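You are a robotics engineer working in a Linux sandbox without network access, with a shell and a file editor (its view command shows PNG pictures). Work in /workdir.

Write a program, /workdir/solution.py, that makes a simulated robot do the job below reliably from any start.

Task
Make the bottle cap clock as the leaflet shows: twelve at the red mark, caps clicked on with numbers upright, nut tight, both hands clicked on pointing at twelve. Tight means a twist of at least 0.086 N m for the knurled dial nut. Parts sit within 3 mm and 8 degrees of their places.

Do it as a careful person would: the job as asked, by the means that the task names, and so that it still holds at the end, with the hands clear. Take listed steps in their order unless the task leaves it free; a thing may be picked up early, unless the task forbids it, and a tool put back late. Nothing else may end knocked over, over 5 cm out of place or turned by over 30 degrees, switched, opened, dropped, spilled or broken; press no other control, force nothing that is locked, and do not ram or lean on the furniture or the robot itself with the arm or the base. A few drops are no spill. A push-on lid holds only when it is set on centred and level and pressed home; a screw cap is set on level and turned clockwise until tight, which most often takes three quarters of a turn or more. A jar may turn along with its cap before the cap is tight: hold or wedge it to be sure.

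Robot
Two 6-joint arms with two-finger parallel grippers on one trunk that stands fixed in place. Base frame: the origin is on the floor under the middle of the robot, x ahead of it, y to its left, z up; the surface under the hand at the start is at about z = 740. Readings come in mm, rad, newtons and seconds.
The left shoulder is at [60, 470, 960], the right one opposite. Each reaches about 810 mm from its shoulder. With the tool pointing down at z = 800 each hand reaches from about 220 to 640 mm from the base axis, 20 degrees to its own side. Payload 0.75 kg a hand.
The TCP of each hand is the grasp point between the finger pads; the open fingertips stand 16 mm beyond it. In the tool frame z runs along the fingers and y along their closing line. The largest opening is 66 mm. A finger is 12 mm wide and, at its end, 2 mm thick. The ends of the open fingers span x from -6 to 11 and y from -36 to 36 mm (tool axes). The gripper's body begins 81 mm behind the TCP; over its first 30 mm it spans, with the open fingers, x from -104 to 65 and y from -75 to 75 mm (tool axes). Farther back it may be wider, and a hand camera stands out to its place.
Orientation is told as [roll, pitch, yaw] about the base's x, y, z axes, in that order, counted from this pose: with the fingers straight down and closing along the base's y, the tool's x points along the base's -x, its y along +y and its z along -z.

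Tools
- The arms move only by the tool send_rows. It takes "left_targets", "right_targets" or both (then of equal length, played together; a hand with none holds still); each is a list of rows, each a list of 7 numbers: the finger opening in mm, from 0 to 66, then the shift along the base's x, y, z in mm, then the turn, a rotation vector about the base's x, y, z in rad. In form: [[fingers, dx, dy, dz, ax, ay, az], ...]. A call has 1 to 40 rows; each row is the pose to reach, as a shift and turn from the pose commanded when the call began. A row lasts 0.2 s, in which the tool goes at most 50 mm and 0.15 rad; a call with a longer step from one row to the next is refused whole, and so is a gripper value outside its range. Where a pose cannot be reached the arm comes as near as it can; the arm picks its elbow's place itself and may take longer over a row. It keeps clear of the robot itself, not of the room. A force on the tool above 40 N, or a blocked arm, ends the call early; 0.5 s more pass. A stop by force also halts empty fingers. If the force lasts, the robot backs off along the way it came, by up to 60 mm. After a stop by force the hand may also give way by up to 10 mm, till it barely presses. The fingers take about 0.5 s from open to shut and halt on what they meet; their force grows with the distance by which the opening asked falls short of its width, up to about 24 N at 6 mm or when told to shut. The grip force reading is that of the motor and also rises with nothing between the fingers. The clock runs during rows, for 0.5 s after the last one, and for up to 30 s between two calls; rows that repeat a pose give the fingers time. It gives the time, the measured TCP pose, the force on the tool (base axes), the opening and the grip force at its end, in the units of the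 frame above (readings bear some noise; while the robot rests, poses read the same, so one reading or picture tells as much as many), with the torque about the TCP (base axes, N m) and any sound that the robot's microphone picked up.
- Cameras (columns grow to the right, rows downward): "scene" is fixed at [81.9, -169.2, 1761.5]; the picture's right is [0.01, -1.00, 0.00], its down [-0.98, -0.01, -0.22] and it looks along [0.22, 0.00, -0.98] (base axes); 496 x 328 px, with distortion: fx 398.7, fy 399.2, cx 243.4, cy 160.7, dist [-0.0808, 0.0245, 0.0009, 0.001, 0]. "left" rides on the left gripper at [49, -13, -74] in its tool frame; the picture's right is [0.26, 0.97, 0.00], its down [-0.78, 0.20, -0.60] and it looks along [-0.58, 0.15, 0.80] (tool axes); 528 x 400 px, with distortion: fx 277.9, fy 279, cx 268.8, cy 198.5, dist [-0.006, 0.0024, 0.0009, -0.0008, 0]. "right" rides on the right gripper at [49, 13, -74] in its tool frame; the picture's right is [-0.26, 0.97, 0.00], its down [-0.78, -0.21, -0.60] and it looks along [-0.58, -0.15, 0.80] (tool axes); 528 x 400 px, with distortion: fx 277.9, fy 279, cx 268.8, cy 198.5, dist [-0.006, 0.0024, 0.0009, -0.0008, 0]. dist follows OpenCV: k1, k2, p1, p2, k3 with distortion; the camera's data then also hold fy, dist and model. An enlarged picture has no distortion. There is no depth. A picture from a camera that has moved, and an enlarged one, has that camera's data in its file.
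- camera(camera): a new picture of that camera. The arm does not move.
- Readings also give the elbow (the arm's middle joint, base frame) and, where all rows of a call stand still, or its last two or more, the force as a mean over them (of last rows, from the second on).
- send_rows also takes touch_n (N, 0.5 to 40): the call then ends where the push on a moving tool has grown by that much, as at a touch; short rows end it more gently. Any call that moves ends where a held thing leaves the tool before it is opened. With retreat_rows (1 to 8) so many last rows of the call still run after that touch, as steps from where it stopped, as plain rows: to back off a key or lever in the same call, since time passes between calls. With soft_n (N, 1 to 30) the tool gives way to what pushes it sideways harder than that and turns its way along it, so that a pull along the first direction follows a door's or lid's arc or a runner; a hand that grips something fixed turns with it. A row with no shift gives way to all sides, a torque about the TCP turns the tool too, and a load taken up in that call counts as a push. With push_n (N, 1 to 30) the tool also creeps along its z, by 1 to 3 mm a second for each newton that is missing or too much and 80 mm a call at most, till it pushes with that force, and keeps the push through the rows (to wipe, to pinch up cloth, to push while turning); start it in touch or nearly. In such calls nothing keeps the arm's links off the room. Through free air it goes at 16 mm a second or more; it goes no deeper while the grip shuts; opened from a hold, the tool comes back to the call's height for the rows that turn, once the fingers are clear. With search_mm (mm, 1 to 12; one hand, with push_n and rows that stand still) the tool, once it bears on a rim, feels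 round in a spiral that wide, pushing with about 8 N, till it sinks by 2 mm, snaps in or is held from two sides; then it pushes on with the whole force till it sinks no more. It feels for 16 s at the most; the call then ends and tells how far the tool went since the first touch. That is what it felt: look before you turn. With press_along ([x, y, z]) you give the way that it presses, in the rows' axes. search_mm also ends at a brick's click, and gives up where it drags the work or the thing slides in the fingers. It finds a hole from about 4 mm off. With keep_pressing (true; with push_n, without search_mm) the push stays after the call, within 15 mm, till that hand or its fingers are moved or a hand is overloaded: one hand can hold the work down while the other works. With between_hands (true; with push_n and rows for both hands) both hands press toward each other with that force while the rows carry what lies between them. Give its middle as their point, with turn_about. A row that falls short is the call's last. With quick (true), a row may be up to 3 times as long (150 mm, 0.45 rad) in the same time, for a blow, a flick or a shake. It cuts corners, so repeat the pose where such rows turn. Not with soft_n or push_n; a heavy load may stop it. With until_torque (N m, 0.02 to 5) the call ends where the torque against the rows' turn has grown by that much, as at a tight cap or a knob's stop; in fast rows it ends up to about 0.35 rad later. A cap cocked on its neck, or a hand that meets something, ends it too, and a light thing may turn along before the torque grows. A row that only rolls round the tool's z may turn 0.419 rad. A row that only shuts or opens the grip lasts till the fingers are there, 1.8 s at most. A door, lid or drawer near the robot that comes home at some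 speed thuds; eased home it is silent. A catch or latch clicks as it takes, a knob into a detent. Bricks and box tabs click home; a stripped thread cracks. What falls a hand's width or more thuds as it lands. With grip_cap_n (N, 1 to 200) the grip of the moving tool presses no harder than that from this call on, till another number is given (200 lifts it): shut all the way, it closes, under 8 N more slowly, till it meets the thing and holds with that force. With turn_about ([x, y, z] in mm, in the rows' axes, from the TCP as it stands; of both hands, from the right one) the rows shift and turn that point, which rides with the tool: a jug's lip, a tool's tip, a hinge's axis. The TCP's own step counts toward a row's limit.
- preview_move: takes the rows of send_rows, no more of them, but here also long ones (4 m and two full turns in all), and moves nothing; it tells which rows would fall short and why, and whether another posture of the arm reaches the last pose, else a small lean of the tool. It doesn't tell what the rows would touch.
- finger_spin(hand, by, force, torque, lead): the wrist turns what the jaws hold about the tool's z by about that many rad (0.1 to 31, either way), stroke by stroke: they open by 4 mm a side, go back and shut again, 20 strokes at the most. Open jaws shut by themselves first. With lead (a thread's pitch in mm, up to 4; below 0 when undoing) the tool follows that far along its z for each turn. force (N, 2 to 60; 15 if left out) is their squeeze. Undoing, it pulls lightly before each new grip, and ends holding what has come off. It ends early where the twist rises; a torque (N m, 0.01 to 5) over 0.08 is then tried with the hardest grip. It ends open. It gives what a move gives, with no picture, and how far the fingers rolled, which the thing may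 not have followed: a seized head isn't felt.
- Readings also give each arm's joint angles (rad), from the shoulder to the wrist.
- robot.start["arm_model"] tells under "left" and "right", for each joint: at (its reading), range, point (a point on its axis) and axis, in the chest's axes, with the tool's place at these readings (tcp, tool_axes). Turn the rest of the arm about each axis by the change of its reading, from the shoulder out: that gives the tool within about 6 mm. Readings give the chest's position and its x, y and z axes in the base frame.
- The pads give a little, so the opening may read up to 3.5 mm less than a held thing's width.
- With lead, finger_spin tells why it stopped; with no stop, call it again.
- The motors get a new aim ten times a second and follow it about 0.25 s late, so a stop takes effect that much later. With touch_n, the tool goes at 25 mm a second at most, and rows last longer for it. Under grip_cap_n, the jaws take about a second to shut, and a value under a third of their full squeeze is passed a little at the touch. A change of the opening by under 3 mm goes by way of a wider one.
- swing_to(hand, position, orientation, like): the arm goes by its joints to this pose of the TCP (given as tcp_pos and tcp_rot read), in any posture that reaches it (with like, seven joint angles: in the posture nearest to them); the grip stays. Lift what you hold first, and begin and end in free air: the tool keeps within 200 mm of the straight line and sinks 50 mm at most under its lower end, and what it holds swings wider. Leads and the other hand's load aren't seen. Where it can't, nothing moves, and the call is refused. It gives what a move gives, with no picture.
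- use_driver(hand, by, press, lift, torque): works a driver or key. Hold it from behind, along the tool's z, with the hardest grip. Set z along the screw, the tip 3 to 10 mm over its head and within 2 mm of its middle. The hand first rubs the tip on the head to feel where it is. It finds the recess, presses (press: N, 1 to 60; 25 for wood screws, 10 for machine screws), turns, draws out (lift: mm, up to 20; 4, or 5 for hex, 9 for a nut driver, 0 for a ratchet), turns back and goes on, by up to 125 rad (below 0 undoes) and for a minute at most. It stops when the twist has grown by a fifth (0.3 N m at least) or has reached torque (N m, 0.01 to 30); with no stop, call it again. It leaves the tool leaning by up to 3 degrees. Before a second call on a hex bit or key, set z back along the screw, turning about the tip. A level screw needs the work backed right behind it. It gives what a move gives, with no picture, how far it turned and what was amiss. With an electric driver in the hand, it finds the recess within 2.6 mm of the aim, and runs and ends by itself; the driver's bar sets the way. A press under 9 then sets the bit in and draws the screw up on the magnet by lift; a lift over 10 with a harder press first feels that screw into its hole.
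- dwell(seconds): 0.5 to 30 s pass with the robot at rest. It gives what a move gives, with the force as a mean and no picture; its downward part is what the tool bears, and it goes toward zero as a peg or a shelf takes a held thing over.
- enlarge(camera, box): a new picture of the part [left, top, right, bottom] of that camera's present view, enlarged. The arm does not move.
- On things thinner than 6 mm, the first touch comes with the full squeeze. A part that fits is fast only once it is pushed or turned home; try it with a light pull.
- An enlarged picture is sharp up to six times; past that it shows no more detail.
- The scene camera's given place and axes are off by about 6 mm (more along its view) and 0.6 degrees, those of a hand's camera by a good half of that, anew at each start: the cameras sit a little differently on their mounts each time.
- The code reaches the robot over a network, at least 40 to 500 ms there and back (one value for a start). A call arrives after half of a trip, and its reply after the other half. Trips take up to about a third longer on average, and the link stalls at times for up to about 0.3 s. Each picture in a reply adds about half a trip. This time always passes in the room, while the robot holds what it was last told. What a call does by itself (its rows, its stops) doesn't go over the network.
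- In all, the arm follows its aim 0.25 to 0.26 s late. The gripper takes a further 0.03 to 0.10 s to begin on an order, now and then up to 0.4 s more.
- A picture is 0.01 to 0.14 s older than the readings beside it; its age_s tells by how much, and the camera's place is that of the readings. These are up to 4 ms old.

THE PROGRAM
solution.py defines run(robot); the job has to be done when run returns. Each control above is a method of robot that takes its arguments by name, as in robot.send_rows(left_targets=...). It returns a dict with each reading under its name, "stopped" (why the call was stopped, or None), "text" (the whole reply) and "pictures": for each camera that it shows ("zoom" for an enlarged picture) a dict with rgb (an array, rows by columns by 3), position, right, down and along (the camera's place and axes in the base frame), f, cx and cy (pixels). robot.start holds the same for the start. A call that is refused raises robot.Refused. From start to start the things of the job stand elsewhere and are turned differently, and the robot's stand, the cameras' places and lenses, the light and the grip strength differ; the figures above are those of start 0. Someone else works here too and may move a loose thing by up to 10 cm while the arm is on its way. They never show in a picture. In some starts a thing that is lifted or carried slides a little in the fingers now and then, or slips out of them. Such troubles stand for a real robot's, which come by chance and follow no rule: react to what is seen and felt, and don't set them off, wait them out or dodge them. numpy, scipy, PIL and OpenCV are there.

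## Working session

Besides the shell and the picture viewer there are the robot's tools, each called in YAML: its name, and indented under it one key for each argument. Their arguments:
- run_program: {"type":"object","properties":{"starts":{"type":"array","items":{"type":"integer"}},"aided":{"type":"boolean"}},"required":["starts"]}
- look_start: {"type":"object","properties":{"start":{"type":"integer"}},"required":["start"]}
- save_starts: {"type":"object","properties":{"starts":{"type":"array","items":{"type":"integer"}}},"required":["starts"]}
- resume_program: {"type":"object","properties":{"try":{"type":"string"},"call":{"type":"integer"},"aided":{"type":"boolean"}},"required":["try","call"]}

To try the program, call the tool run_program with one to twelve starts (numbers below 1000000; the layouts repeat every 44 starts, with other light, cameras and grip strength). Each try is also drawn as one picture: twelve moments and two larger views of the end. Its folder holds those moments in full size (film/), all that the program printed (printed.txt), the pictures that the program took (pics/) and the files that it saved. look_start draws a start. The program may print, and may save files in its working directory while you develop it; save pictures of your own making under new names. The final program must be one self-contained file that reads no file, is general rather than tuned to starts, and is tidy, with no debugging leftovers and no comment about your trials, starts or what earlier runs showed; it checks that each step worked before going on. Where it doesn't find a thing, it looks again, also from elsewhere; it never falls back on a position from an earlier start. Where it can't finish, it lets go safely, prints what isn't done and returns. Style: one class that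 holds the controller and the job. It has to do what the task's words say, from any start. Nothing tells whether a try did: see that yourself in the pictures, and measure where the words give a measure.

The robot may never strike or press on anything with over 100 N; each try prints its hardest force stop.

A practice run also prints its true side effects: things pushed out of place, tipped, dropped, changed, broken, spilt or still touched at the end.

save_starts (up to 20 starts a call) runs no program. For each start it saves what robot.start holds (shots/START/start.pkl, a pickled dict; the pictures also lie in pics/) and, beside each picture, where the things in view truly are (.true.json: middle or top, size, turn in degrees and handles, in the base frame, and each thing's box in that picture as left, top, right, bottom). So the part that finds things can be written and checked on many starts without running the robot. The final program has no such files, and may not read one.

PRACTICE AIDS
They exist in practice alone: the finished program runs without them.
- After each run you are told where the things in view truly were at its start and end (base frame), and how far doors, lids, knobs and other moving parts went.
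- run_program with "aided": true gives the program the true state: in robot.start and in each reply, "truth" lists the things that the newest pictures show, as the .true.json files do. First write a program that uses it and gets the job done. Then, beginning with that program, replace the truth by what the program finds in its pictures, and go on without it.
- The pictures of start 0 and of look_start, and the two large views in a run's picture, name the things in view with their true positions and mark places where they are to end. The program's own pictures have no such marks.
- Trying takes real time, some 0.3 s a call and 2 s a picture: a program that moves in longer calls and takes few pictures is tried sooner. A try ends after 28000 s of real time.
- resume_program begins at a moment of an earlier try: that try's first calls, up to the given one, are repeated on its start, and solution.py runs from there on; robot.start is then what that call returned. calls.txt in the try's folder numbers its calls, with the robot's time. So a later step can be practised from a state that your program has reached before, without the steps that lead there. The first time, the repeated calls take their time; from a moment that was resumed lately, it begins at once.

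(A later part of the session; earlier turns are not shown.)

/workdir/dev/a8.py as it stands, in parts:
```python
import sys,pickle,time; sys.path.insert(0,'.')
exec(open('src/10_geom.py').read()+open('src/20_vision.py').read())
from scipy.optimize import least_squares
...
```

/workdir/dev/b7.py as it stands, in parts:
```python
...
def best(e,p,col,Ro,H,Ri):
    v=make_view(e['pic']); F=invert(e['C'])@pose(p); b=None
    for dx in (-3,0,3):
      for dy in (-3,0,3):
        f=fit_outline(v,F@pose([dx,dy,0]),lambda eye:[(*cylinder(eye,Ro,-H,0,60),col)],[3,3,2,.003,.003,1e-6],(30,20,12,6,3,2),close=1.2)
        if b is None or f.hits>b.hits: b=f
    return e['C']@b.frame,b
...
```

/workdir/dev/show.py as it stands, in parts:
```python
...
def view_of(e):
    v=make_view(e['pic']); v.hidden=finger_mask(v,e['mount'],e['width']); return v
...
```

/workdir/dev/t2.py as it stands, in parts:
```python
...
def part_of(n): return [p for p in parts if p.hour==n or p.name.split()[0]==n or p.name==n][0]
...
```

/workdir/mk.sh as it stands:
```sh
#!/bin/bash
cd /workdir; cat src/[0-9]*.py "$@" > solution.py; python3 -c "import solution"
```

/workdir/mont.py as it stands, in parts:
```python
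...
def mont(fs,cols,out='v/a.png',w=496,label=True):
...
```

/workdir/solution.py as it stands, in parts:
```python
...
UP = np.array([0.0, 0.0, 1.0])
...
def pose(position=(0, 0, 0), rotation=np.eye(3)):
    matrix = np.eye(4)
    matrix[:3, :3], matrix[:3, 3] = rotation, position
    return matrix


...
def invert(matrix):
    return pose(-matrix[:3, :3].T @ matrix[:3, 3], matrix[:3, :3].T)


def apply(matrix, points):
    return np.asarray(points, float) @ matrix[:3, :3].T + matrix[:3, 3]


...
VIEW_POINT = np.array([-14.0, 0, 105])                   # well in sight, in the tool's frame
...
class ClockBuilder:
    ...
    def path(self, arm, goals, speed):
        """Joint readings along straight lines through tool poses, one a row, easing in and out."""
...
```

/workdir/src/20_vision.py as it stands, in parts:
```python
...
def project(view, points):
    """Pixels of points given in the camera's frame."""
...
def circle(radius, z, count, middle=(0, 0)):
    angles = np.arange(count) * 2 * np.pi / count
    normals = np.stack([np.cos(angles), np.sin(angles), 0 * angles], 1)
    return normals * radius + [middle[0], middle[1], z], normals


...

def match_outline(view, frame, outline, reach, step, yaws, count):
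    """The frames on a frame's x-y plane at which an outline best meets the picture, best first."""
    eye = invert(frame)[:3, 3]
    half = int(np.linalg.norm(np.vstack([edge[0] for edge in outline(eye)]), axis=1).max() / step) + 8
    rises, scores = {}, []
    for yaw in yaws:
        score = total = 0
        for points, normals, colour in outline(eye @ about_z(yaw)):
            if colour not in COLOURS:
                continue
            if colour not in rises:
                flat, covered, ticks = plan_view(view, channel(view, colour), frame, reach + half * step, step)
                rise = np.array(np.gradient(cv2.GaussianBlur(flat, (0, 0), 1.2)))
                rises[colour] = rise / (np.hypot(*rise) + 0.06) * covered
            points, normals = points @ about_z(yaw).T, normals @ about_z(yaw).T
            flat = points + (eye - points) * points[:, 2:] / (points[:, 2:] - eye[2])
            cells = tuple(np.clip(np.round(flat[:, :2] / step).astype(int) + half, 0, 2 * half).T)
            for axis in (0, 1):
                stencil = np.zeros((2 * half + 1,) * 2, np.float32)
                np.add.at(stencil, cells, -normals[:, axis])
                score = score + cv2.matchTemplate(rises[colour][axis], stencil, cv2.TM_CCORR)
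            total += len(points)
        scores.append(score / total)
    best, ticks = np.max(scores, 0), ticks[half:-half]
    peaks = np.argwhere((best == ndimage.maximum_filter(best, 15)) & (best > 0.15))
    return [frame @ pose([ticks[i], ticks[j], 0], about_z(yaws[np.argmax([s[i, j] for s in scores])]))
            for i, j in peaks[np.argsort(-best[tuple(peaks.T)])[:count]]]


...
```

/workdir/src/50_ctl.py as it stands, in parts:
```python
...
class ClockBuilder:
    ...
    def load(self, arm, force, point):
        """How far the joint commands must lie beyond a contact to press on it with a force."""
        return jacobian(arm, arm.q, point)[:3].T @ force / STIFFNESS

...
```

```bash
cd /workdir && cat src/60_job.py dev/dbg.py dev/e6.py dev/show.py
```

```text
    # ---- finding the dial and the parts

    def go_to_view(self, place, turn_by=0, arms=None):
        """Takes the arm that is most at ease to where it overlooks a place. None if neither can."""
        views = []
        for arm in arms or self.arms:
            away = place - arm.shoulder
            for lean in (-0.3, -0.1, 0.1, 0.3):
                goal = tool_pose(place, np.arctan2(away[1], away[0]) + turn_by * (lean < 0.2), lean, VIEW_POINT)
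                views.append((self.strain(arm, goal), lean + size(away) / 1000, goal, arm))
        strain, _, goal, arm = min(views, key=lambda view: view[0] + view[1])
        if strain > 1:
            return None
        self.travel(arm, goal, opening=66)
        return arm

    def find_dial(self, arms=None):
        """Looks for the dial where it was, and then all over the table."""
        spots = [(x, y) for y in (-50, 70, -170, 200, -300) for x in (440, 330, 540)]
        for x, y in [self.dial()[:2, 3]] * self.dial_known + spots:
            for turn_by in (0, 1):
                arm = self.go_to_view(np.array([x, y, self.dial()[2, 3]]), turn_by, arms)
                if arm and self.see_dial(arm) is not None:
                    return
        raise Setback("the dial is nowhere to be seen")

    def calibrate(self, arm):
        """Learns an arm's errors from pictures of the dial in many postures."""
        before = self.estimate.copy(), self.covariance.copy()
        for _ in range(4):
            self.estimate, self.covariance = before[0].copy(), before[1].copy()
            arm.sights, fingers_seen = [], 0
            self.find_dial([arm])
            away = (self.dial()[:3, 3] - arm.shoulder) * [1, 1, 0]
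            heading = np.arctan2(away[1], away[0])
            for turn_by, lean, back, height in ((0, 0, 30, 90), (-1.3, 0, 20, 80), (1.3, 0, 20, 80), (0, 0.5, 50, 70),
                                                (0.6, 0.5, 40, 60), (-0.6, 0.5, 40, 60), (2.2 * arm.side, 0, 40, 70),
                                                (0, -0.2, 70, 70), (0, 0.2, 0, 60), (0, 0, 30, 45)):
                goals = [tool_pose(self.dial()[:3, 3] - away / size(away) * (back + more) + UP * height,
                                   heading + turn_by, lean, TIP) for more in range(0, 100, 20)]
                goal = next((goal for goal in goals if self.strain(arm, goal) < 1), None)
                if goal is not None:
                    self.travel(arm, goal, opening=40)
                    if turn_by == 0 and lean == 0 or not fingers_seen:
                        fingers_seen += self.learn_from_fingers(arm)
                    self.see_dial(arm)
            misfits = [size(self.dial_misfit(arm, *sight)[:3]) for sight in arm.sights]
            debug('calibrated', arm.name, fingers_seen, np.round(misfits, 1), self.estimate[DIAL])
            if fingers_seen and len(misfits) >= 6 and max(misfits) < 2:
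                return
        raise Setback(f"the {arm.name} arm's pictures of the dial do not agree")

    def survey(self, parts, near=None):
        """Looks over the table, nearest to a place first, until it has seen all these parts."""
        for part in parts:
            part.pose = None
        middle = self.dial()[:3, 3]
        spots = [middle + [x, y, -10] for x in (0, -90, 90) for y in (240, -240, 140, -140, 0, 330, -330)]
        if near is not None:
            spots.sort(key=lambda spot: size(spot[:2] - near[:2]))
        for turn_by in (0, 1.2):
            for spot in spots:
                arm = self.go_to_view(spot, turn_by)
                if arm is None:
                    continue
                view = self.look(arm)
                camera = self.camera(arm, view)
                for part in parts:
                    if part.pose is None and (fit := seek_part(view, part, invert(camera) @ pose(spot), 150)):
                        part.pose = camera @ fit.frame
                debug('survey', arm.name, spot, [part.name for part in parts if part.pose is None], view=view, arm=arm)
                if all(part.pose is not None for part in parts):
                    return

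    def see_part(self, arm, part, expected, reach, turned, tilt):
        """A part's pose from an enlarged picture of where it is expected, or None."""
        length = 25 if part.kind == "hand" else 0
        view = self.look(arm, apply(expected, [length / 2, 0, -2]), part.radius + length + reach + 3)
        camera = self.camera(arm, view)
        frame = invert(camera) @ expected
        fit = fit_part(view, part, frame, 2, tilt)
        if fit is None or fit.share < 0.75:
            fit = seek_part(view, part, frame, reach + 3, turned, tilt) or fit
        debug(None, view=view, arm=arm, part=part, fit=fit, expected=expected)
        return fit and camera @ fit.frame

    # ---- choosing grips

    def obstacles(self, but):
        """What stands on the table, as upright cylinders: x, y, radius and top."""
        x, y, z = self.dial()[:3, 3]
        things = [(x, y, DIAL_RADIUS, z), (x, y, 4, z + 21.5)] * (but.kind == "cap" or 1)
        for part in self.parts:
            where = self.dial() @ part.seat if part.done else part.pose
            if part.hour and part is not but:
                things.append((*apply(self.dial(), peg_place(part.hour))[:2], PEG_RADIUS, z + PEG_HEIGHT))
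            if part is not but and where is not None:
                for along in range(-16, 70, 8) if part.kind == "hand" else [0]:
                    x, y, top = apply(where, [along, 0, 0])
                    things.append((x, y, part.radius, top))
        return np.array(things)

    def crowding(self, arm, part, where, grip, opening, things):
        """How hard it is to hold a part at a place: under 1 if the arm reaches and nothing is in the way."""
        tool = where @ grip
        strain = max(self.strain(arm, tool), self.strain(arm, raised(tool, 25)))
        if strain >= 1:
            return strain
        points = apply(tool, gripper_points(opening, self.mount(arm)))
        things = things[things[:, 3] > where[2, 3] - part.height + 1.5]
        gaps = np.maximum(np.linalg.norm(points[:, None, :2] - things[:, :2], axis=2) - things[:, 2],
                          points[:, 2:] - things[:, 3])
        return max(strain, (5 - gaps.min(initial=5)) / 4)

    def plan(self, part, targets, arms=None):
        """The easiest arm, grip and target for carrying a part to one of some poses. None if there is none."""
        things, best = self.obstacles(part), (np.inf, None)
        headings = np.arange(24) * np.pi / 12
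        if part.kind == "hand":
            headings = np.add.outer([0, np.pi], [0, -0.15, 0.15, -0.3, 0.3]).ravel()
        for arm in arms or self.arms:
            for lean in (0, 0.15, -0.15, 0.3, -0.3, 0.4, 0.5, 0.6):
                for heading in headings:
                    grip = grip_for(part, heading, lean)
                    base = 1.5 * abs(lean) + 0.05 * abs(wrap(yaw_of(part.pose) + heading + 0.5 * arm.side))
                    if base >= best[0]:
                        continue
                    at_pick = self.crowding(arm, part, part.pose, grip, 2 * part.radius + 10, things)
                    for target in targets if at_pick < 1 else []:
                        worst = max(at_pick, self.crowding(arm, part, target, grip, 2 * part.radius + 8, things))
                        if worst < 1 and base + worst < best[0]:
                            best = base + worst, (arm, grip, target)
        return best[1]

    # ---- handling a part

    def pick(self, arm, part, grip):
        """Takes a part up, and gives its pose in the tool's frame."""
        opening = 2 * part.radius + 10
        self.travel(arm, raised(part.pose @ grip, 22), opening=opening + 12)
        for height, reach in ((22, 8), (0, 2)):
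            seen = self.see_part(arm, part, part.pose, reach, 0.3, 0.01)
            if seen is None:
                part.pose = None
                raise Setback(f"the {part.name} is not where it was")
            debug('seen', part.name, height, seen[:3, 3] - part.pose[:3, 3])
            part.pose = pose(seen[:3, 3], about_z(yaw_of(seen)))
            goal = part.pose @ grip
            if height:
                self.glide(arm, raised(goal, 10), opening=opening)
                self.settle(arm, raised(goal, 10), TIP, 1.5, 2)
                self.glide(arm, goal, speed=30)
            ok = self.settle(arm, goal, TIP, 0.7, 0.7)
        debug('at grip', ok, apply(self.tool(arm), TIP) - apply(goal, TIP))
        held = invert(self.tool(arm)) @ part.pose
        self.set_fingers(arm, 0)
        if not -4 < arm.width - 2 * part.radius < 1.5:
            raise Setback(f"the fingers did not close on the {part.name}")
        return held


import pickle, time as _time
np.set_printoptions(precision=2,suppress=True,linewidth=200)
LOG=[]; SPY=None
def debug(tag,*a,view=None,arm=None,part=None,fit=None,**kw):
    if tag is not None: print(f'{SPY.t:.0f}s #{SPY.n}',tag,*[round(float(x),2) if isinstance(x,float) else x for x in a])
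    if view is not None:
        c=SPY.c; pic=dict(SPY.pic); pic['rgb']=cv2.imencode('.png',pic['rgb'])[1]
        LOG.append(dict(tag=tag or 'part',n=SPY.n,pic=pic,C=c.camera(arm,view),mount=c.mount(arm),D=c.dial(),width=arm.width,arm=arm.name,name=part and part.name,F=fit and fit.frame,counts=fit and fit.counts,**kw))
class Spy:
    def __init__(s,rb): s.rb=rb; s.start=rb.start; s.Refused=rb.Refused; s.n=0; s.pic=None; s.t=0; s.truth=None; s.replies=[]; s.c=None
    def __getattr__(s,name):
        def call(**kw):
            r=getattr(s.rb,name)(**kw); s.n+=1; s.t=r.get('time',s.t)
            if r.get('pictures'): s.pic=list(r['pictures'].values())[0]
            if r.get('truth'): s.truth=r['truth']
            s.replies.append((name,{k:v for k,v in kw.items()},{k:v for k,v in r.items() if k not in('pictures','truth')}))
            ex=[l for l in r['text'].split('\n') if not l.startswith(('left_','right_','chest','time','taken')) and 'joints allow' not in l and 'of its own' not in l]
            if (ex or r['stopped']): print(f'  [{s.n}] {name}',ex)
            return r
        return call
def run(robot):
    global SPY
    SPY=rb=Spy(robot); rb.c=c=ClockBuilder(rb)
    try: body(c,rb)
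    finally: pickle.dump(LOG,open('log.pkl','wb')); pickle.dump(rb.replies,open('replies.pkl','wb'))
def body(c,rb):
    L,R=c.arms
    for a in c.arms: c.park(a)
    for a in (R,L): c.calibrate(a)
    c.survey(c.parts)
    for p in c.parts:
        if p.pose is not None: print(p.name,p.pose[:3,3]-c.dial()[:3,3],round(np.degrees(yaw_of(p.pose))),end='; ')
    print()
    P={p.hour or p.name:p for p in c.parts}
    def force(a): return np.array(c.reply.get(f'{a.name}_mean force',c.reply[f'{a.name}_contact_force']))
    for n,off in ((1,0),(3,1),(6,2),(9,0),(10,0),('washer',0),('hour hand',0),('minute hand',0)):
      p=P[n]
      try:
        T=c.dial()@p.seat; t=_time.time(); pl=c.plan(p,[T@pose(rotation=about_z(y)) for y in (np.arange(12)*np.pi/6 if is_round(p) else [0])])
        if pl is None: print('no plan',n); continue
        a,grip,T=pl; debug('plan',n,a.name,lean_of(grip@pose(rotation=TOOL_DOWN)),_time.time()-t)
        held=c.pick(a,p,grip); h0=held; c.travel(a,raised(T@invert(held),p.lips[0]+8))
        for k in range(2):
            W=c.see_part(a,p,c.tool(a)@held,3,.4,.1)
            if W is None: raise Setback('not seen in hand')
            held=invert(c.tool(a))@W; D=c.see_dial(a); d=invert(h0)@held
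            if D is None: raise Setback('no dial')
            debug('held',a.width,d[:3,3],turn_vector(d[:3,:3])*57.3,LOG[-1]['counts'],'dial',D[:3,3]-c.dial()[:3,3])
            S=D@p.seat@pose([off,0,0],about_z(yaw_of(invert(D)@W) if is_round(p) else 0)); goal=S@invert(held); pt=apply(held,-UP*p.height)
            ok=c.settle(a,raised(goal,p.lips[0]+2.5),pt,.3,1)
        err=lambda: apply(c.tool(a),pt)-apply(goal,pt)
        debug('hover',ok,err()); c.heard=''
        for k in range(12):
            z=err()[2]
            if z<.7: break
            c.glide(a,raised(goal,max(z-4,-1)),speed=15,free=False); debug(' down',err(),force(a))
            if err()[2]>z-.7: break
        if n!='washer':
          for F in (5,9,13,17,21,25,29):
            c.send(a,[c.aim(a,c.joints_for(a,raised(goal,err()[2])))+c.load(a,-UP*F,pt)]*3); debug(' press',F,err(),force(a))
            if 'click' in c.heard: break
        c.send(a,[c.aim(a,a.q)]*2); c.set_fingers(a,2*p.radius+9); c.glide(a,raised(c.tool(a),22),speed=60,free=False,opening=None)
        W=c.see_part(a,p,S,4,.4,.05); D=c.see_dial(a)
        if W is not None and D is not None: d=invert(D@p.seat)@W; debug('result',d[:3,3],turn_vector(d[:3,:3])*57.3,LOG[-1]['counts'])
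        p.done=True
      except Setback as e:
        print('SETBACK',e); c.set_fingers(a,50); c.rise(a)
    for a in c.arms: c.park(a)
import sys; sys.path.insert(0,'/workdir'); sys.path.insert(0,'/workdir/dev')
from t2 import *
def load(run):
    log=[e for e in pickle.load(open(f'runs/{run}/log.pkl','rb')) if 'pic' in e]
    for e in log:
        if e['pic']['rgb'].ndim<3: e['pic']['rgb']=cv2.imdecode(e['pic']['rgb'],1)
    return log
def view_of(e):
    v=make_view(e['pic']); v.hidden=finger_mask(v,e['mount'],e['width']); return v
if __name__=='__main__':
    log=load(sys.argv[1]); sel=sys.argv[4:]; ims=[]
    for i,e in enumerate(log):
        rng=[s for s in sel if '-' in s]
        if sel and not(e['tag'] in sel or str(e.get('name')) in sel or str(e['n']) in sel or any(int(s.split('-')[0])<=e['n']<=int(s.split('-')[1]) for s in rng)): continue
        im=draw(e['pic'],view_of(e),part_of(e['name']),e['F']) if e.get('F') is not None and e.get('name') else e['pic']['rgb'][::-1,::-1,::-1].copy()
        cv2.putText(im,f"{e['n']} {e['tag']} {e.get('name')}",(4,22),0,.8,(0,255,0),2); ims.append(im)
    mont(ims,int(sys.argv[2]),w=int(sys.argv[3]))
```

```bash
cd /workdir && cat dev/t2.py mont.py; cat runs/013_start10/printed.txt | cut -c1-200 | tail -70; ls runs/013_start10 runs/013_start10/film
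```

```text
import sys; sys.path.insert(0,'/workdir')
import pickle,time
from solution import *
from mont import mont
np.set_printoptions(precision=2,suppress=True,linewidth=200)
def draw(pic,v,part,F):
    im=pic['rgb'][...,::-1].copy()
    for ed in part.outline(invert(F)[:3,3]):
        for px in project(v,apply(F,ed[0])): cv2.circle(im,tuple(np.round(px*16).astype(int)),16,(255,0,255),-1,cv2.LINE_AA,4)
    return im[::-1,::-1].copy()
parts=make_parts()
def part_of(n): return [p for p in parts if p.hour==n or p.name.split()[0]==n or p.name==n][0]
if __name__=='__main__':
  for s in range(0,46):
    st=pickle.load(open(f'shots/{s}/start.pkl','rb'))
    for n in('left','right'):
        a=make_arm(n,st['arm_model'][n],np.array(st['chest position'])); q=np.array(st[f'{n}_joint angles'])[TURNING_JOINTS]*a.signs
        e=size(forward(a,q)[0][:3,3]-st[f'{n}_tcp_pos'])
        if e>1: print('fk',s,n,e,a.crook)
  log=pickle.load(open('runs/011_start15/log.pkl','rb')); ims=[]
  for i,e in enumerate(log):
    if e['tag']=='shaft': continue
    v=make_view(e['pic']); v.hidden=finger_mask(v,e['mount'],e['width']); p=part_of(e['name']); t=time.time()
    L=invert(e['C'])@pose([*e['p'][:2],763]); f=seek_part(v,p,L,35 if p.kind=='hand' else 15); t=time.time()-t
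    oth=[o.name for o in parts if o is not p and o.colour==p.colour and seek_part(v,o,L,15)]
    if f: W=e['C']@f.frame; print(i,p.name,W[:3,3],round(np.degrees(yaw_of(W)),1),f.counts,round(t,2),oth); ims.append(draw(e['pic'],v,p,f.frame))
    else: print(i,p.name,'MISS')
  mont(ims[7:14:2]+ims[-11:-3],4,w=480)
import cv2,glob,sys,numpy as np
def mont(fs,cols,out='v/a.png',w=496,label=True):
    ims=[]
    for f in fs:
        i=cv2.imread(f) if isinstance(f,str) else f.copy()
        i=cv2.resize(i,(w,int(i.shape[0]*w/i.shape[1])),interpolation=cv2.INTER_AREA if w<i.shape[1] else cv2.INTER_CUBIC)
        if label and isinstance(f,str): cv2.putText(i,f.split('/')[-1][:-4],(3,12),0,.4,(0,255,0),1)
        ims.append(i)
    h=max(i.shape[0] for i in ims)
    ims=[np.pad(i,((0,h-i.shape[0]),(0,0),(0,0))) for i in ims]
    while len(ims)%cols: ims.append(np.zeros_like(ims[0]))
    cv2.imwrite(out,np.vstack([np.hstack(ims[r:r+cols]) for r in range(0,len(ims),cols)]))
if __name__=='__main__':
    cols=int(sys.argv[1]); w=int(sys.argv[2]); mont(sys.argv[3:],cols,w=w)
615s #265  press 21 [-0.77 -0.56  0.09] [ 1.44  0.46 19.21]
616s #266  press 25 [-0.7  -0.52  0.02] [ 0.49  0.5  21.51]
617s #267  press 29 [-0.69 -0.63 -0.29] [ 1.13  0.83 25.21]
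621s #272 result [ 0.03  0.6  -0.73] [ 0.28 -0.69 -0.8 ] [(73, 73), (4, 4), (47, 48)]
621s #272 plan 6 right 0.0 0.01
626s #275 seen cap 6 22 [-1.85 -0.75  2.67]
635s #282 seen cap 6 0 [ 0.05  0.15 -0.52]
639s #285 at grip True [ 0.52 -0.01  0.13]
646s #290 held 31.1 [ 0.56 -0.69  0.45] [-1.26 -0.36  0.35] [(93, 93), (12, 12), (40, 41)] dial [ 0.88 -0.59  0.  ]
655s #299 held 31.1 [ 0.56 -0.71  0.46] [-1.22 -0.34  0.35] [(93, 93), (12, 12), (40, 41)] dial [ 0.51 -0.39 -0.18]
657s #300 hover True [ 0.23 -0.15  5.07]
659s #301  down [-0.42  1.2   1.64] [0.2 1.9 1. ]
  [302] send_rows ['heard: snap']
660s #302  down [-0.48  1.    0.46] [0.6 1.9 1.2]
662s #303  press 5 [-0.5   0.96  0.5 ] [0.87 1.35 5.21]
663s #304  press 9 [-0.48  0.88  0.52] [1.62 2.78 9.54]
664s #305  press 13 [-0.45  0.76  0.58] [ 2.37  3.51 11.84]
665s #306  press 17 [-0.36  0.76  0.58] [ 1.06  1.6  14.56]
666s #307  press 21 [-0.39  0.71  0.59] [ 0.45  0.65 17.82]
668s #308  press 25 [-0.37  0.65  0.61] [ 1.75  2.43 20.39]
669s #309  press 29 [-0.33  0.58  0.43] [ 1.07  2.19 23.95]
673s #314 result [ 0.13 -0.07 -0.05] [ 0.01 -0.66  0.55] [(93, 93), (0, 0), (48, 48)]
673s #314 plan 9 left 0.0 0.06
684s #318 seen cap 9 22 [-0.77  0.88  2.25]
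702s #333 seen cap 9 0 [-0.14 -0.01 -0.04]
709s #338 at grip True [ 0.09 -0.12 -0.63]
715s #343 held 30.5 [-0.36 -0.24 -0.14] [0.21 0.9  0.33] [(93, 93), (15, 15), (26, 36)] dial [-0.01  0.23 -1.45]
730s #357 held 30.5 [-0.34 -0.4   0.12] [-0.48  0.45 -0.02] [(93, 93), (16, 16), (34, 37)] dial [-0.12  0.25 -0.87]
746s #369 hover False [0.45 0.25 5.54]
748s #370  down [ 0.26 -0.7   2.16] [-4.3  6.1  0.8]
750s #371  down [ 0.67 -1.23  1.53] [-2.3  1.6  2.9]
751s #372  press 5 [ 0.64 -1.19  1.44] [ 0.66 -0.45  3.98]
  [373] send_rows ['heard: snap']
752s #373  press 9 [ 0.43 -0.89  0.16] [ 2.07 -1.82  8.78]
753s #374  press 13 [ 0.49 -0.89  0.22] [-1.54  1.9  12.35]
754s #375  press 17 [ 0.51 -0.88  0.03] [-2.68  2.77 17.57]
756s #376  press 21 [ 0.49 -0.77 -0.1 ] [-1.04  1.39 20.02]
757s #377  press 25 [ 0.35 -0.98 -0.67] [ 0.65 -0.63 24.88]
758s #378  press 29 [ 0.34 -0.93 -0.67] [-2.67  3.28 27.32]
762s #383 result [-0.33  0.22 -0.08] [-1.6  -1.27 -0.34] [(93, 93), (14, 14), (46, 47)]
762s #383 plan 10 right 0.4 0.26
776s #387 seen cap 10 22 [-1.16 -1.26  1.33]
784s #394 seen cap 10 0 [-0.47 -0.18 -0.02]
784s #394 at grip True [0.35 0.16 0.46]
793s #399 held 27.8 [-0.74  0.48 -0.92] [-1.41 -9.86 -0.5 ] [(107, 107), (17, 21), (21, 40)] dial [-0.24 -0.71 -0.16]
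  [401] send_rows ['stopped in row 3 (right hand): the held thing left the tool; the commanded pose is now the measured one']
SETBACK stopped in row 3 (right hand): the held thing left the tool; the commanded pose is now the measured one
800s #404 plan washer left 0.5 0.4
812s #408 seen washer 22 [-1.13 -0.33 -4.56]
820s #415 seen washer 0 [-0.41 -0.02 -0.22]
820s #415 at grip True [-0.02  0.48  0.52]
SETBACK no dial
Traceback (most recent call last):
  File "solution.py", line 1119, in run
    try: body(c,rb)
         ~~~~^^^^^^
  File "solution.py", line 1134, in body
    T=c.dial()@p.seat; t=_time.time(); pl=c.plan(p,[T@pose(rotation=about_z(y)) for y in (np.arange(12)*np.pi/6 if is_round(p) else [0])])
                                          ~~~~~~^^^^^^^^^^^^^^^^^^^^^^^^^^^^^^^^^^^^^^^^^^^^^^^^^^^^^^^^^^^^^^^^^^^^^^^^^^^^^^^^^^^^^^^^^^
  File "solution.py", line 1059, in plan
    base = 1.5 * abs(lean) + 0.05 * abs(wrap(yaw_of(part.pose) + heading + 0.5 * arm.side))
                                             ~~~~~~^^^^^^^^^^^
  File "solution.py", line 64, in yaw_of
    return np.arctan2(matrix[1, 0] - matrix[0, 1], matrix[0, 0] + matrix[1, 1])
                      ~~~~~~^^^^^^
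TypeError: 'NoneType' object is not subscriptable
runs/013_start10:
calls.txt
film
film.png
log.pkl
pics
printed.txt
replies.pkl
solution.py

runs/013_start10/film:
00_0s.png
01_26s.png
02_53s.png
03_95s.png
04_139s.png
05_200s.png
06_257s.png
07_323s.png
08_411s.png
09_565s.png
10_696s.png
11_834s.png
```

View /workdir/start0/pics/000_scene.png

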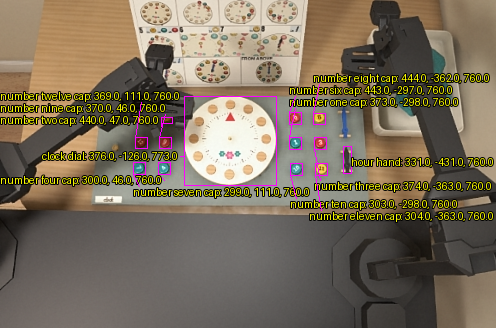

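```bash
cd /workdir && grep -a survey runs/013_start10/printed.txt | cut -c1-220 | head -30; grep -a survey runs/013_start16/printed.txt | cut -c1-220; python3 dev/show.py 013_start10 4 420 survey; python3 -c "
import cv2; i=cv2.imread('v/a.png'); print(i.shape); cv2.imwrite('v/a.png',i[:318*3])"
```

```text
117s #58 survey left [430.72 181.41 766.04] ['cap 1', 'cap 3', 'cap 6', 'cap 7', 'cap 8', 'cap 9', 'cap 10', 'cap 11', 'hour hand', 'minute hand']
142s #61 survey right [ 430.72 -298.59  766.04] ['cap 1', 'cap 7', 'cap 9', 'cap 10', 'cap 11', 'hour hand']
162s #64 survey left [430.72  81.41 766.04] ['cap 1', 'cap 7', 'cap 10', 'cap 11', 'hour hand']
178s #67 survey right [ 430.72 -198.59  766.04] ['cap 7', 'cap 10', 'cap 11', 'hour hand']
187s #69 survey right [430.72 -58.59 766.04] ['cap 7', 'cap 10', 'cap 11', 'hour hand']
200s #72 survey left [430.72 271.41 766.04] ['cap 10', 'cap 11', 'hour hand']
208s #75 survey right [ 430.72 -388.59  766.04] ['cap 10', 'cap 11', 'hour hand']
218s #78 survey left [340.72 181.41 766.04] ['cap 10', 'cap 11', 'hour hand']
228s #81 survey right [ 340.72 -298.59  766.04] ['hour hand']
237s #84 survey left [340.72  81.41 766.04] ['hour hand']
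245s #87 survey right [ 340.72 -198.59  766.04] ['hour hand']
249s #89 survey right [340.72 -58.59 766.04] ['hour hand']
257s #92 survey left [340.72 271.41 766.04] ['hour hand']
263s #95 survey right [ 340.72 -388.59  766.04] ['hour hand']
271s #98 survey left [520.72 181.41 766.04] ['hour hand']
279s #101 survey right [ 520.72 -298.59  766.04] ['hour hand']
287s #104 survey left [520.72  81.41 766.04] ['hour hand']
297s #107 survey right [ 520.72 -198.59  766.04] ['hour hand']
301s #109 survey right [520.72 -58.59 766.04] ['hour hand']
309s #112 survey left [520.72 271.41 766.04] ['hour hand']
318s #115 survey right [ 520.72 -388.59  766.04] ['hour hand']
326s #118 survey left [430.72 181.41 766.04] ['hour hand']
335s #121 survey right [ 430.72 -298.59  766.04] ['hour hand']
345s #124 survey left [430.72  81.41 766.04] ['hour hand']
356s #127 survey right [ 430.72 -198.59  766.04] ['hour hand']
360s #129 survey right [430.72 -58.59 766.04] ['hour hand']
369s #132 survey left [430.72 271.41 766.04] ['hour hand']
378s #135 survey right [ 430.72 -388.59  766.04] ['hour hand']
387s #138 survey left [340.72 181.41 766.04] ['hour hand']
396s #141 survey right [ 340.72 -298.59  766.04] ['hour hand']
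125s #58 survey left [305.06 230.98 766.03] ['cap 1', 'cap 3', 'cap 4', 'cap 6', 'cap 10', 'cap 11', 'nut', 'hour hand', 'minute hand']
148s #61 survey right [ 305.06 -249.02  766.03] ['cap 1', 'cap 3', 'cap 4', 'cap 6', 'nut', 'minute hand']
166s #64 survey left [305.06 130.98 766.03] ['cap 1', 'cap 3', 'nut', 'minute hand']
182s #67 survey right [ 305.06 -149.02  766.03] ['cap 1', 'cap 3', 'nut', 'minute hand']
188s #69 survey right [305.06  -9.02 766.03] ['cap 1', 'cap 3', 'nut', 'minute hand']
200s #72 survey left [305.06 320.98 766.03] ['cap 1', 'cap 3', 'minute hand']
207s #75 survey right [ 305.06 -339.02  766.03] ['cap 1', 'cap 3']
218s #78 survey left [215.06 230.98 766.03] ['cap 1']
229s #81 survey right [ 215.06 -249.02  766.03] ['cap 1']
237s #84 survey left [215.06 130.98 766.03] ['cap 1']
247s #87 survey right [ 215.06 -149.02  766.03] ['cap 1']
252s #89 survey right [215.06  -9.02 766.03] ['cap 1']
261s #92 survey left [215.06 320.98 766.03] ['cap 1']
268s #95 survey right [ 215.06 -339.02  766.03] ['cap 1']
274s #98 survey left [395.06 230.98 766.03] ['cap 1']
280s #101 survey right [ 395.06 -249.02  766.03] ['cap 1']
289s #104 survey left [395.06 130.98 766.03] ['cap 1']
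297s #107 survey right [ 395.06 -149.02  766.03] []
(3498, 1680, 3)
```

View /workdir/v/a.png

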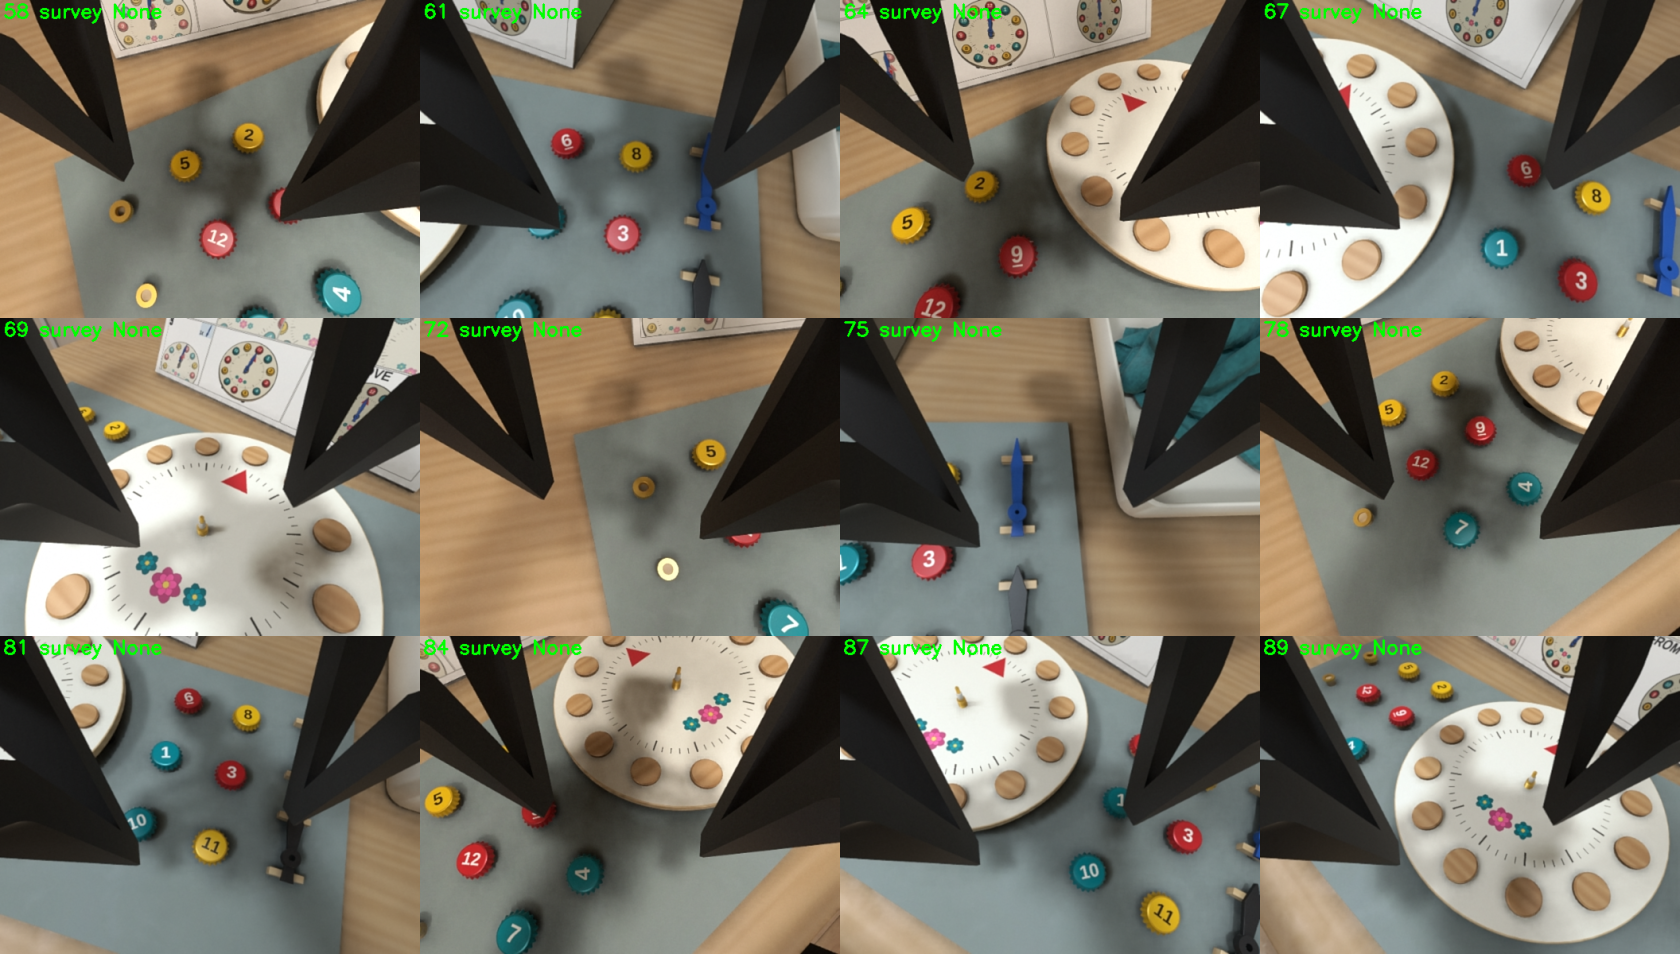

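```bash
cd /workdir && ls shots/3 shots/3/pics; python3 - <<'E'
import pickle,cv2,numpy as np
from mont import mont
ims=[]
for s in range(0,44):
    st=pickle.load(open(f'shots/{s}/start.pkl','rb')); p=st['pictures'].get('scene')
    if p is None: print(s,'none'); continue
    if s%4==1 or s==0: print(s,np.round(p['position']),np.round(p['along'],2),p['f'],p['rgb'].shape)
    i=p['rgb'][...,::-1].copy(); cv2.putText(i,str(s),(4,22),0,.8,(0,255,0),2); ims.append(i)
mont(ims[:30],6,w=300)
E
```

```text
shots/3:
pics
start.pkl

shots/3/pics:
000_left.json
000_left.png
000_left.true.json
000_right.json
000_right.png
000_right.true.json
000_scene.json
000_scene.png
000_scene.true.json
0 [  82. -169. 1762.] [ 0.22  0.   -0.98] 398.7 (328, 496, 3)
1 [-112.  689. 2229.] [ 0.3  -0.5  -0.81] 408.8 (328, 496, 3)
5 [ 246.   16. 1757.] [ 0.2  -0.17 -0.97] 380.8 (328, 496, 3)
9 [-166. -421. 1377.] [ 0.69  0.44 -0.57] 408.8 (328, 496, 3)
13 [ 178.  652. 1362.] [ 0.42 -0.7  -0.57] 390.8 (328, 496, 3)
17 [ 170.  738. 1265.] [ 0.22 -0.85 -0.47] 373.6 (328, 496, 3)
21 [-1.000e+00  2.570e+02  2.031e+03] [ 0.27 -0.3  -0.91] 408.8 (328, 496, 3)
25 [ 108.  733. 1124.] [ 0.3  -0.9  -0.32] 408.8 (328, 496, 3)
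29 [ 248. -178. 1746.] [ 0.18  0.12 -0.98] 308.8 (328, 496, 3)
33 [ 169.  136. 1733.] [ 0.19 -0.31 -0.93] 365.2 (328, 496, 3)
37 [ -14.  670. 1810.] [ 0.35 -0.57 -0.74] 408.8 (328, 496, 3)
41 [-311.  484. 1209.] [ 0.7  -0.61 -0.37] 408.8 (328, 496, 3)
```

View /workdir/v/a.png

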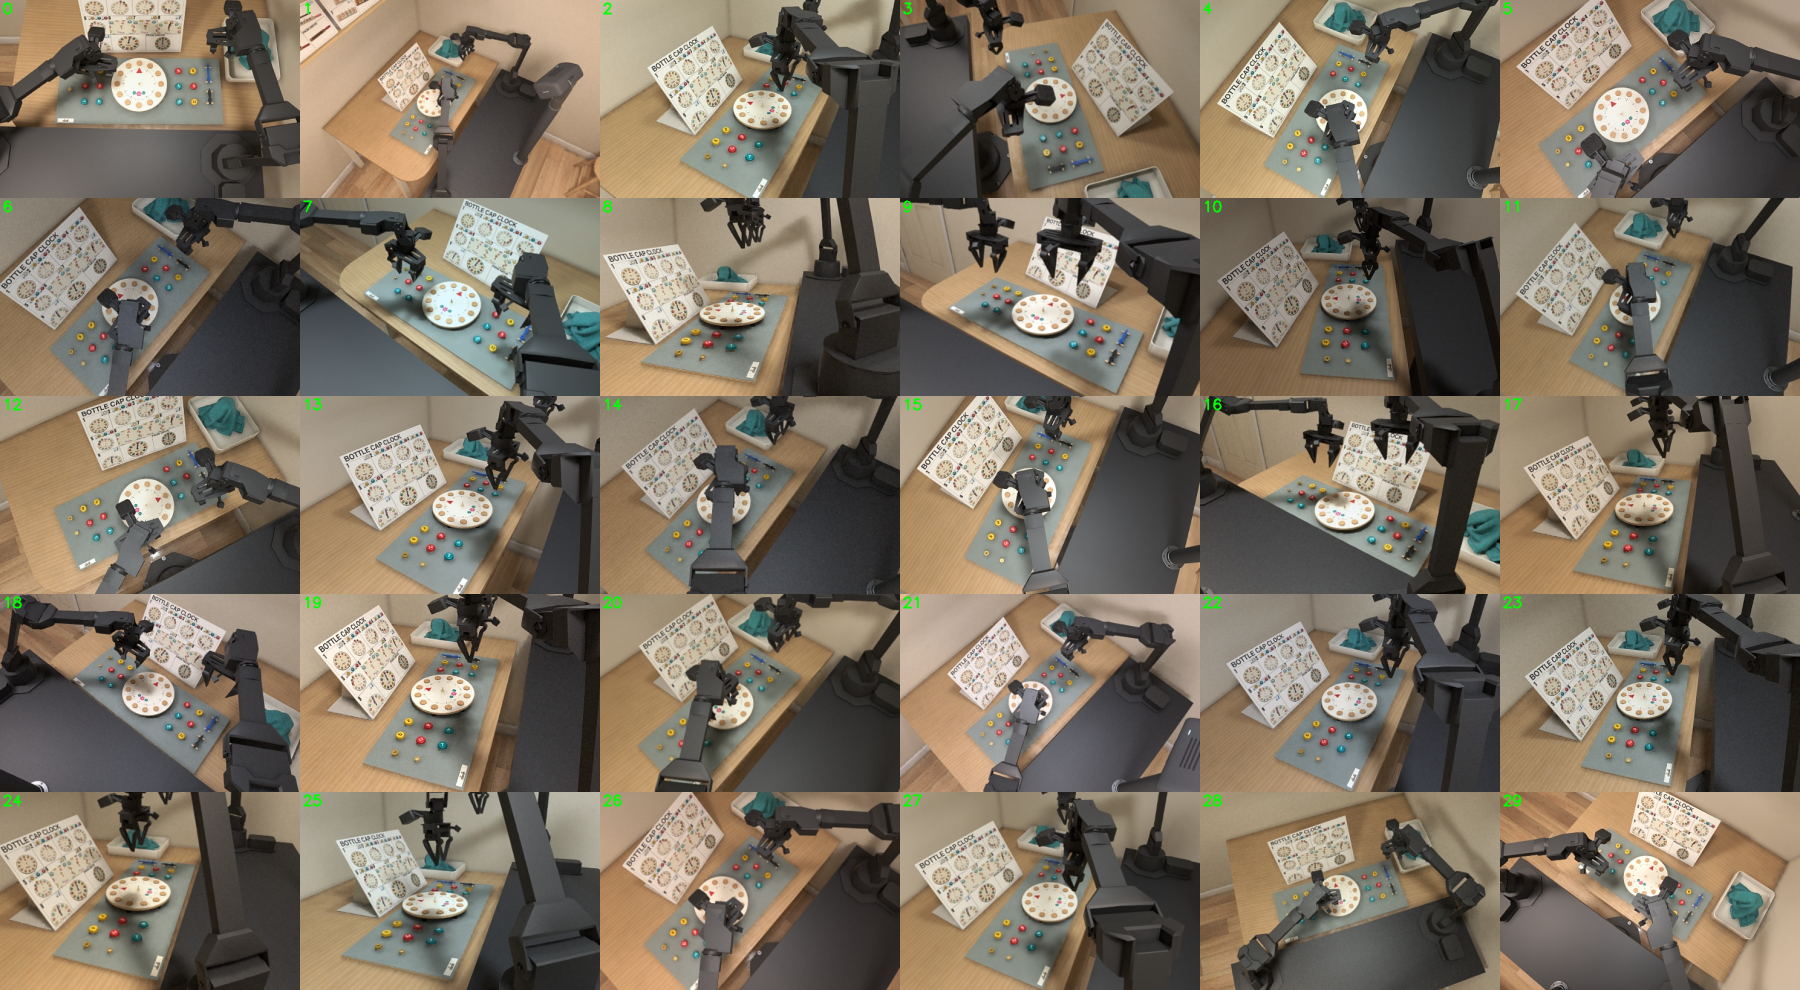

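```bash
cd /workdir && python3 - <<'E'
import re
s=open('src/20_vision.py').read()
s=s.replace('''def match_outline(view, frame, outline, reach, step, yaws, count):
    """The frames on a frame's x-y plane at which an outline best meets the picture, best first."""''','''def match_outline(view, frame, outline, reach, step, yaws, count, least=0.15):
    """The frames on a frame's x-y plane at which an outline best meets the picture, best first."""''')
s=s.replace("(best > 0.15))","(best > least))\n    global SCORES; SCORES=np.sort(best[tuple(peaks.T)])[::-1]")
open('src/20_vision.py','w').write(s)
E
./mk.sh; cat > dev/t3.py <<'E'
import sys; sys.path.insert(0,'/workdir'); sys.path.insert(0,'/workdir/dev')
from show import *
import solution as S
ims=[]
for run,ns in (('013_start10',(58,61,75,81,95,78,87,104)),('013_start16',(58,61,75,81))):
  for e in load(run):
    if e['n'] not in ns or e['tag']!='survey': continue
    v=view_of(e); C=e['C']; spot=apply(C@invert(e['mount']),VIEW_POINT); L=invert(C)@pose([*spot[:2],e['D'][2,3]-12.5]); im=cv2.resize(e['pic']['rgb'][::-1,::-1,::-1].copy(),None,fx=1.1,fy=1.1); t=time.time()
    for n,col in ((12,(0,0,255)),(1,(255,255,0)),(2,(0,255,255)),('washer',(255,255,255)),('nut',(0,160,255)),('hour',(255,0,255)),('minute',(255,100,100))):
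        p=part_of(n)
        if p.kind=='hand': fs=match_outline(v,L@pose(UP*3),p.outline,170,2.0,np.arange(90)*np.pi/45,3,.25)
        else:
            disc=[(*circle(p.radius-.5,-p.height/2,40),p.colour)]; fs=match_outline(v,L,lambda eye:disc,170,1.2,[0],8,.35)
        for f,sc in zip(fs,S.SCORES):
            px=((v.shape-project(v,f[:3,3]))*1.1).astype(int); cv2.putText(im,f'{sc*100:.0f}',tuple(px+{'washer':[8,-10],'nut':[8,20]}.get(n,[8,4])),0,.5,col,1); cv2.circle(im,tuple(px),2,col,-1)
    print(e['n'],time.time()-t); ims.append(im)
mont(ims,3,w=580)
E
python3 dev/t3.py
```

```text
58 0.7557547092437744
61 0.7131979465484619
75 0.7204463481903076
78 0.7203609943389893
81 0.7202541828155518
87 0.7214148044586182
95 0.7350637912750244
104 0.7365903854370117
58 0.9702858924865723
61 0.9544260501861572
75 0.9541749954223633
81 0.6901164054870605
```

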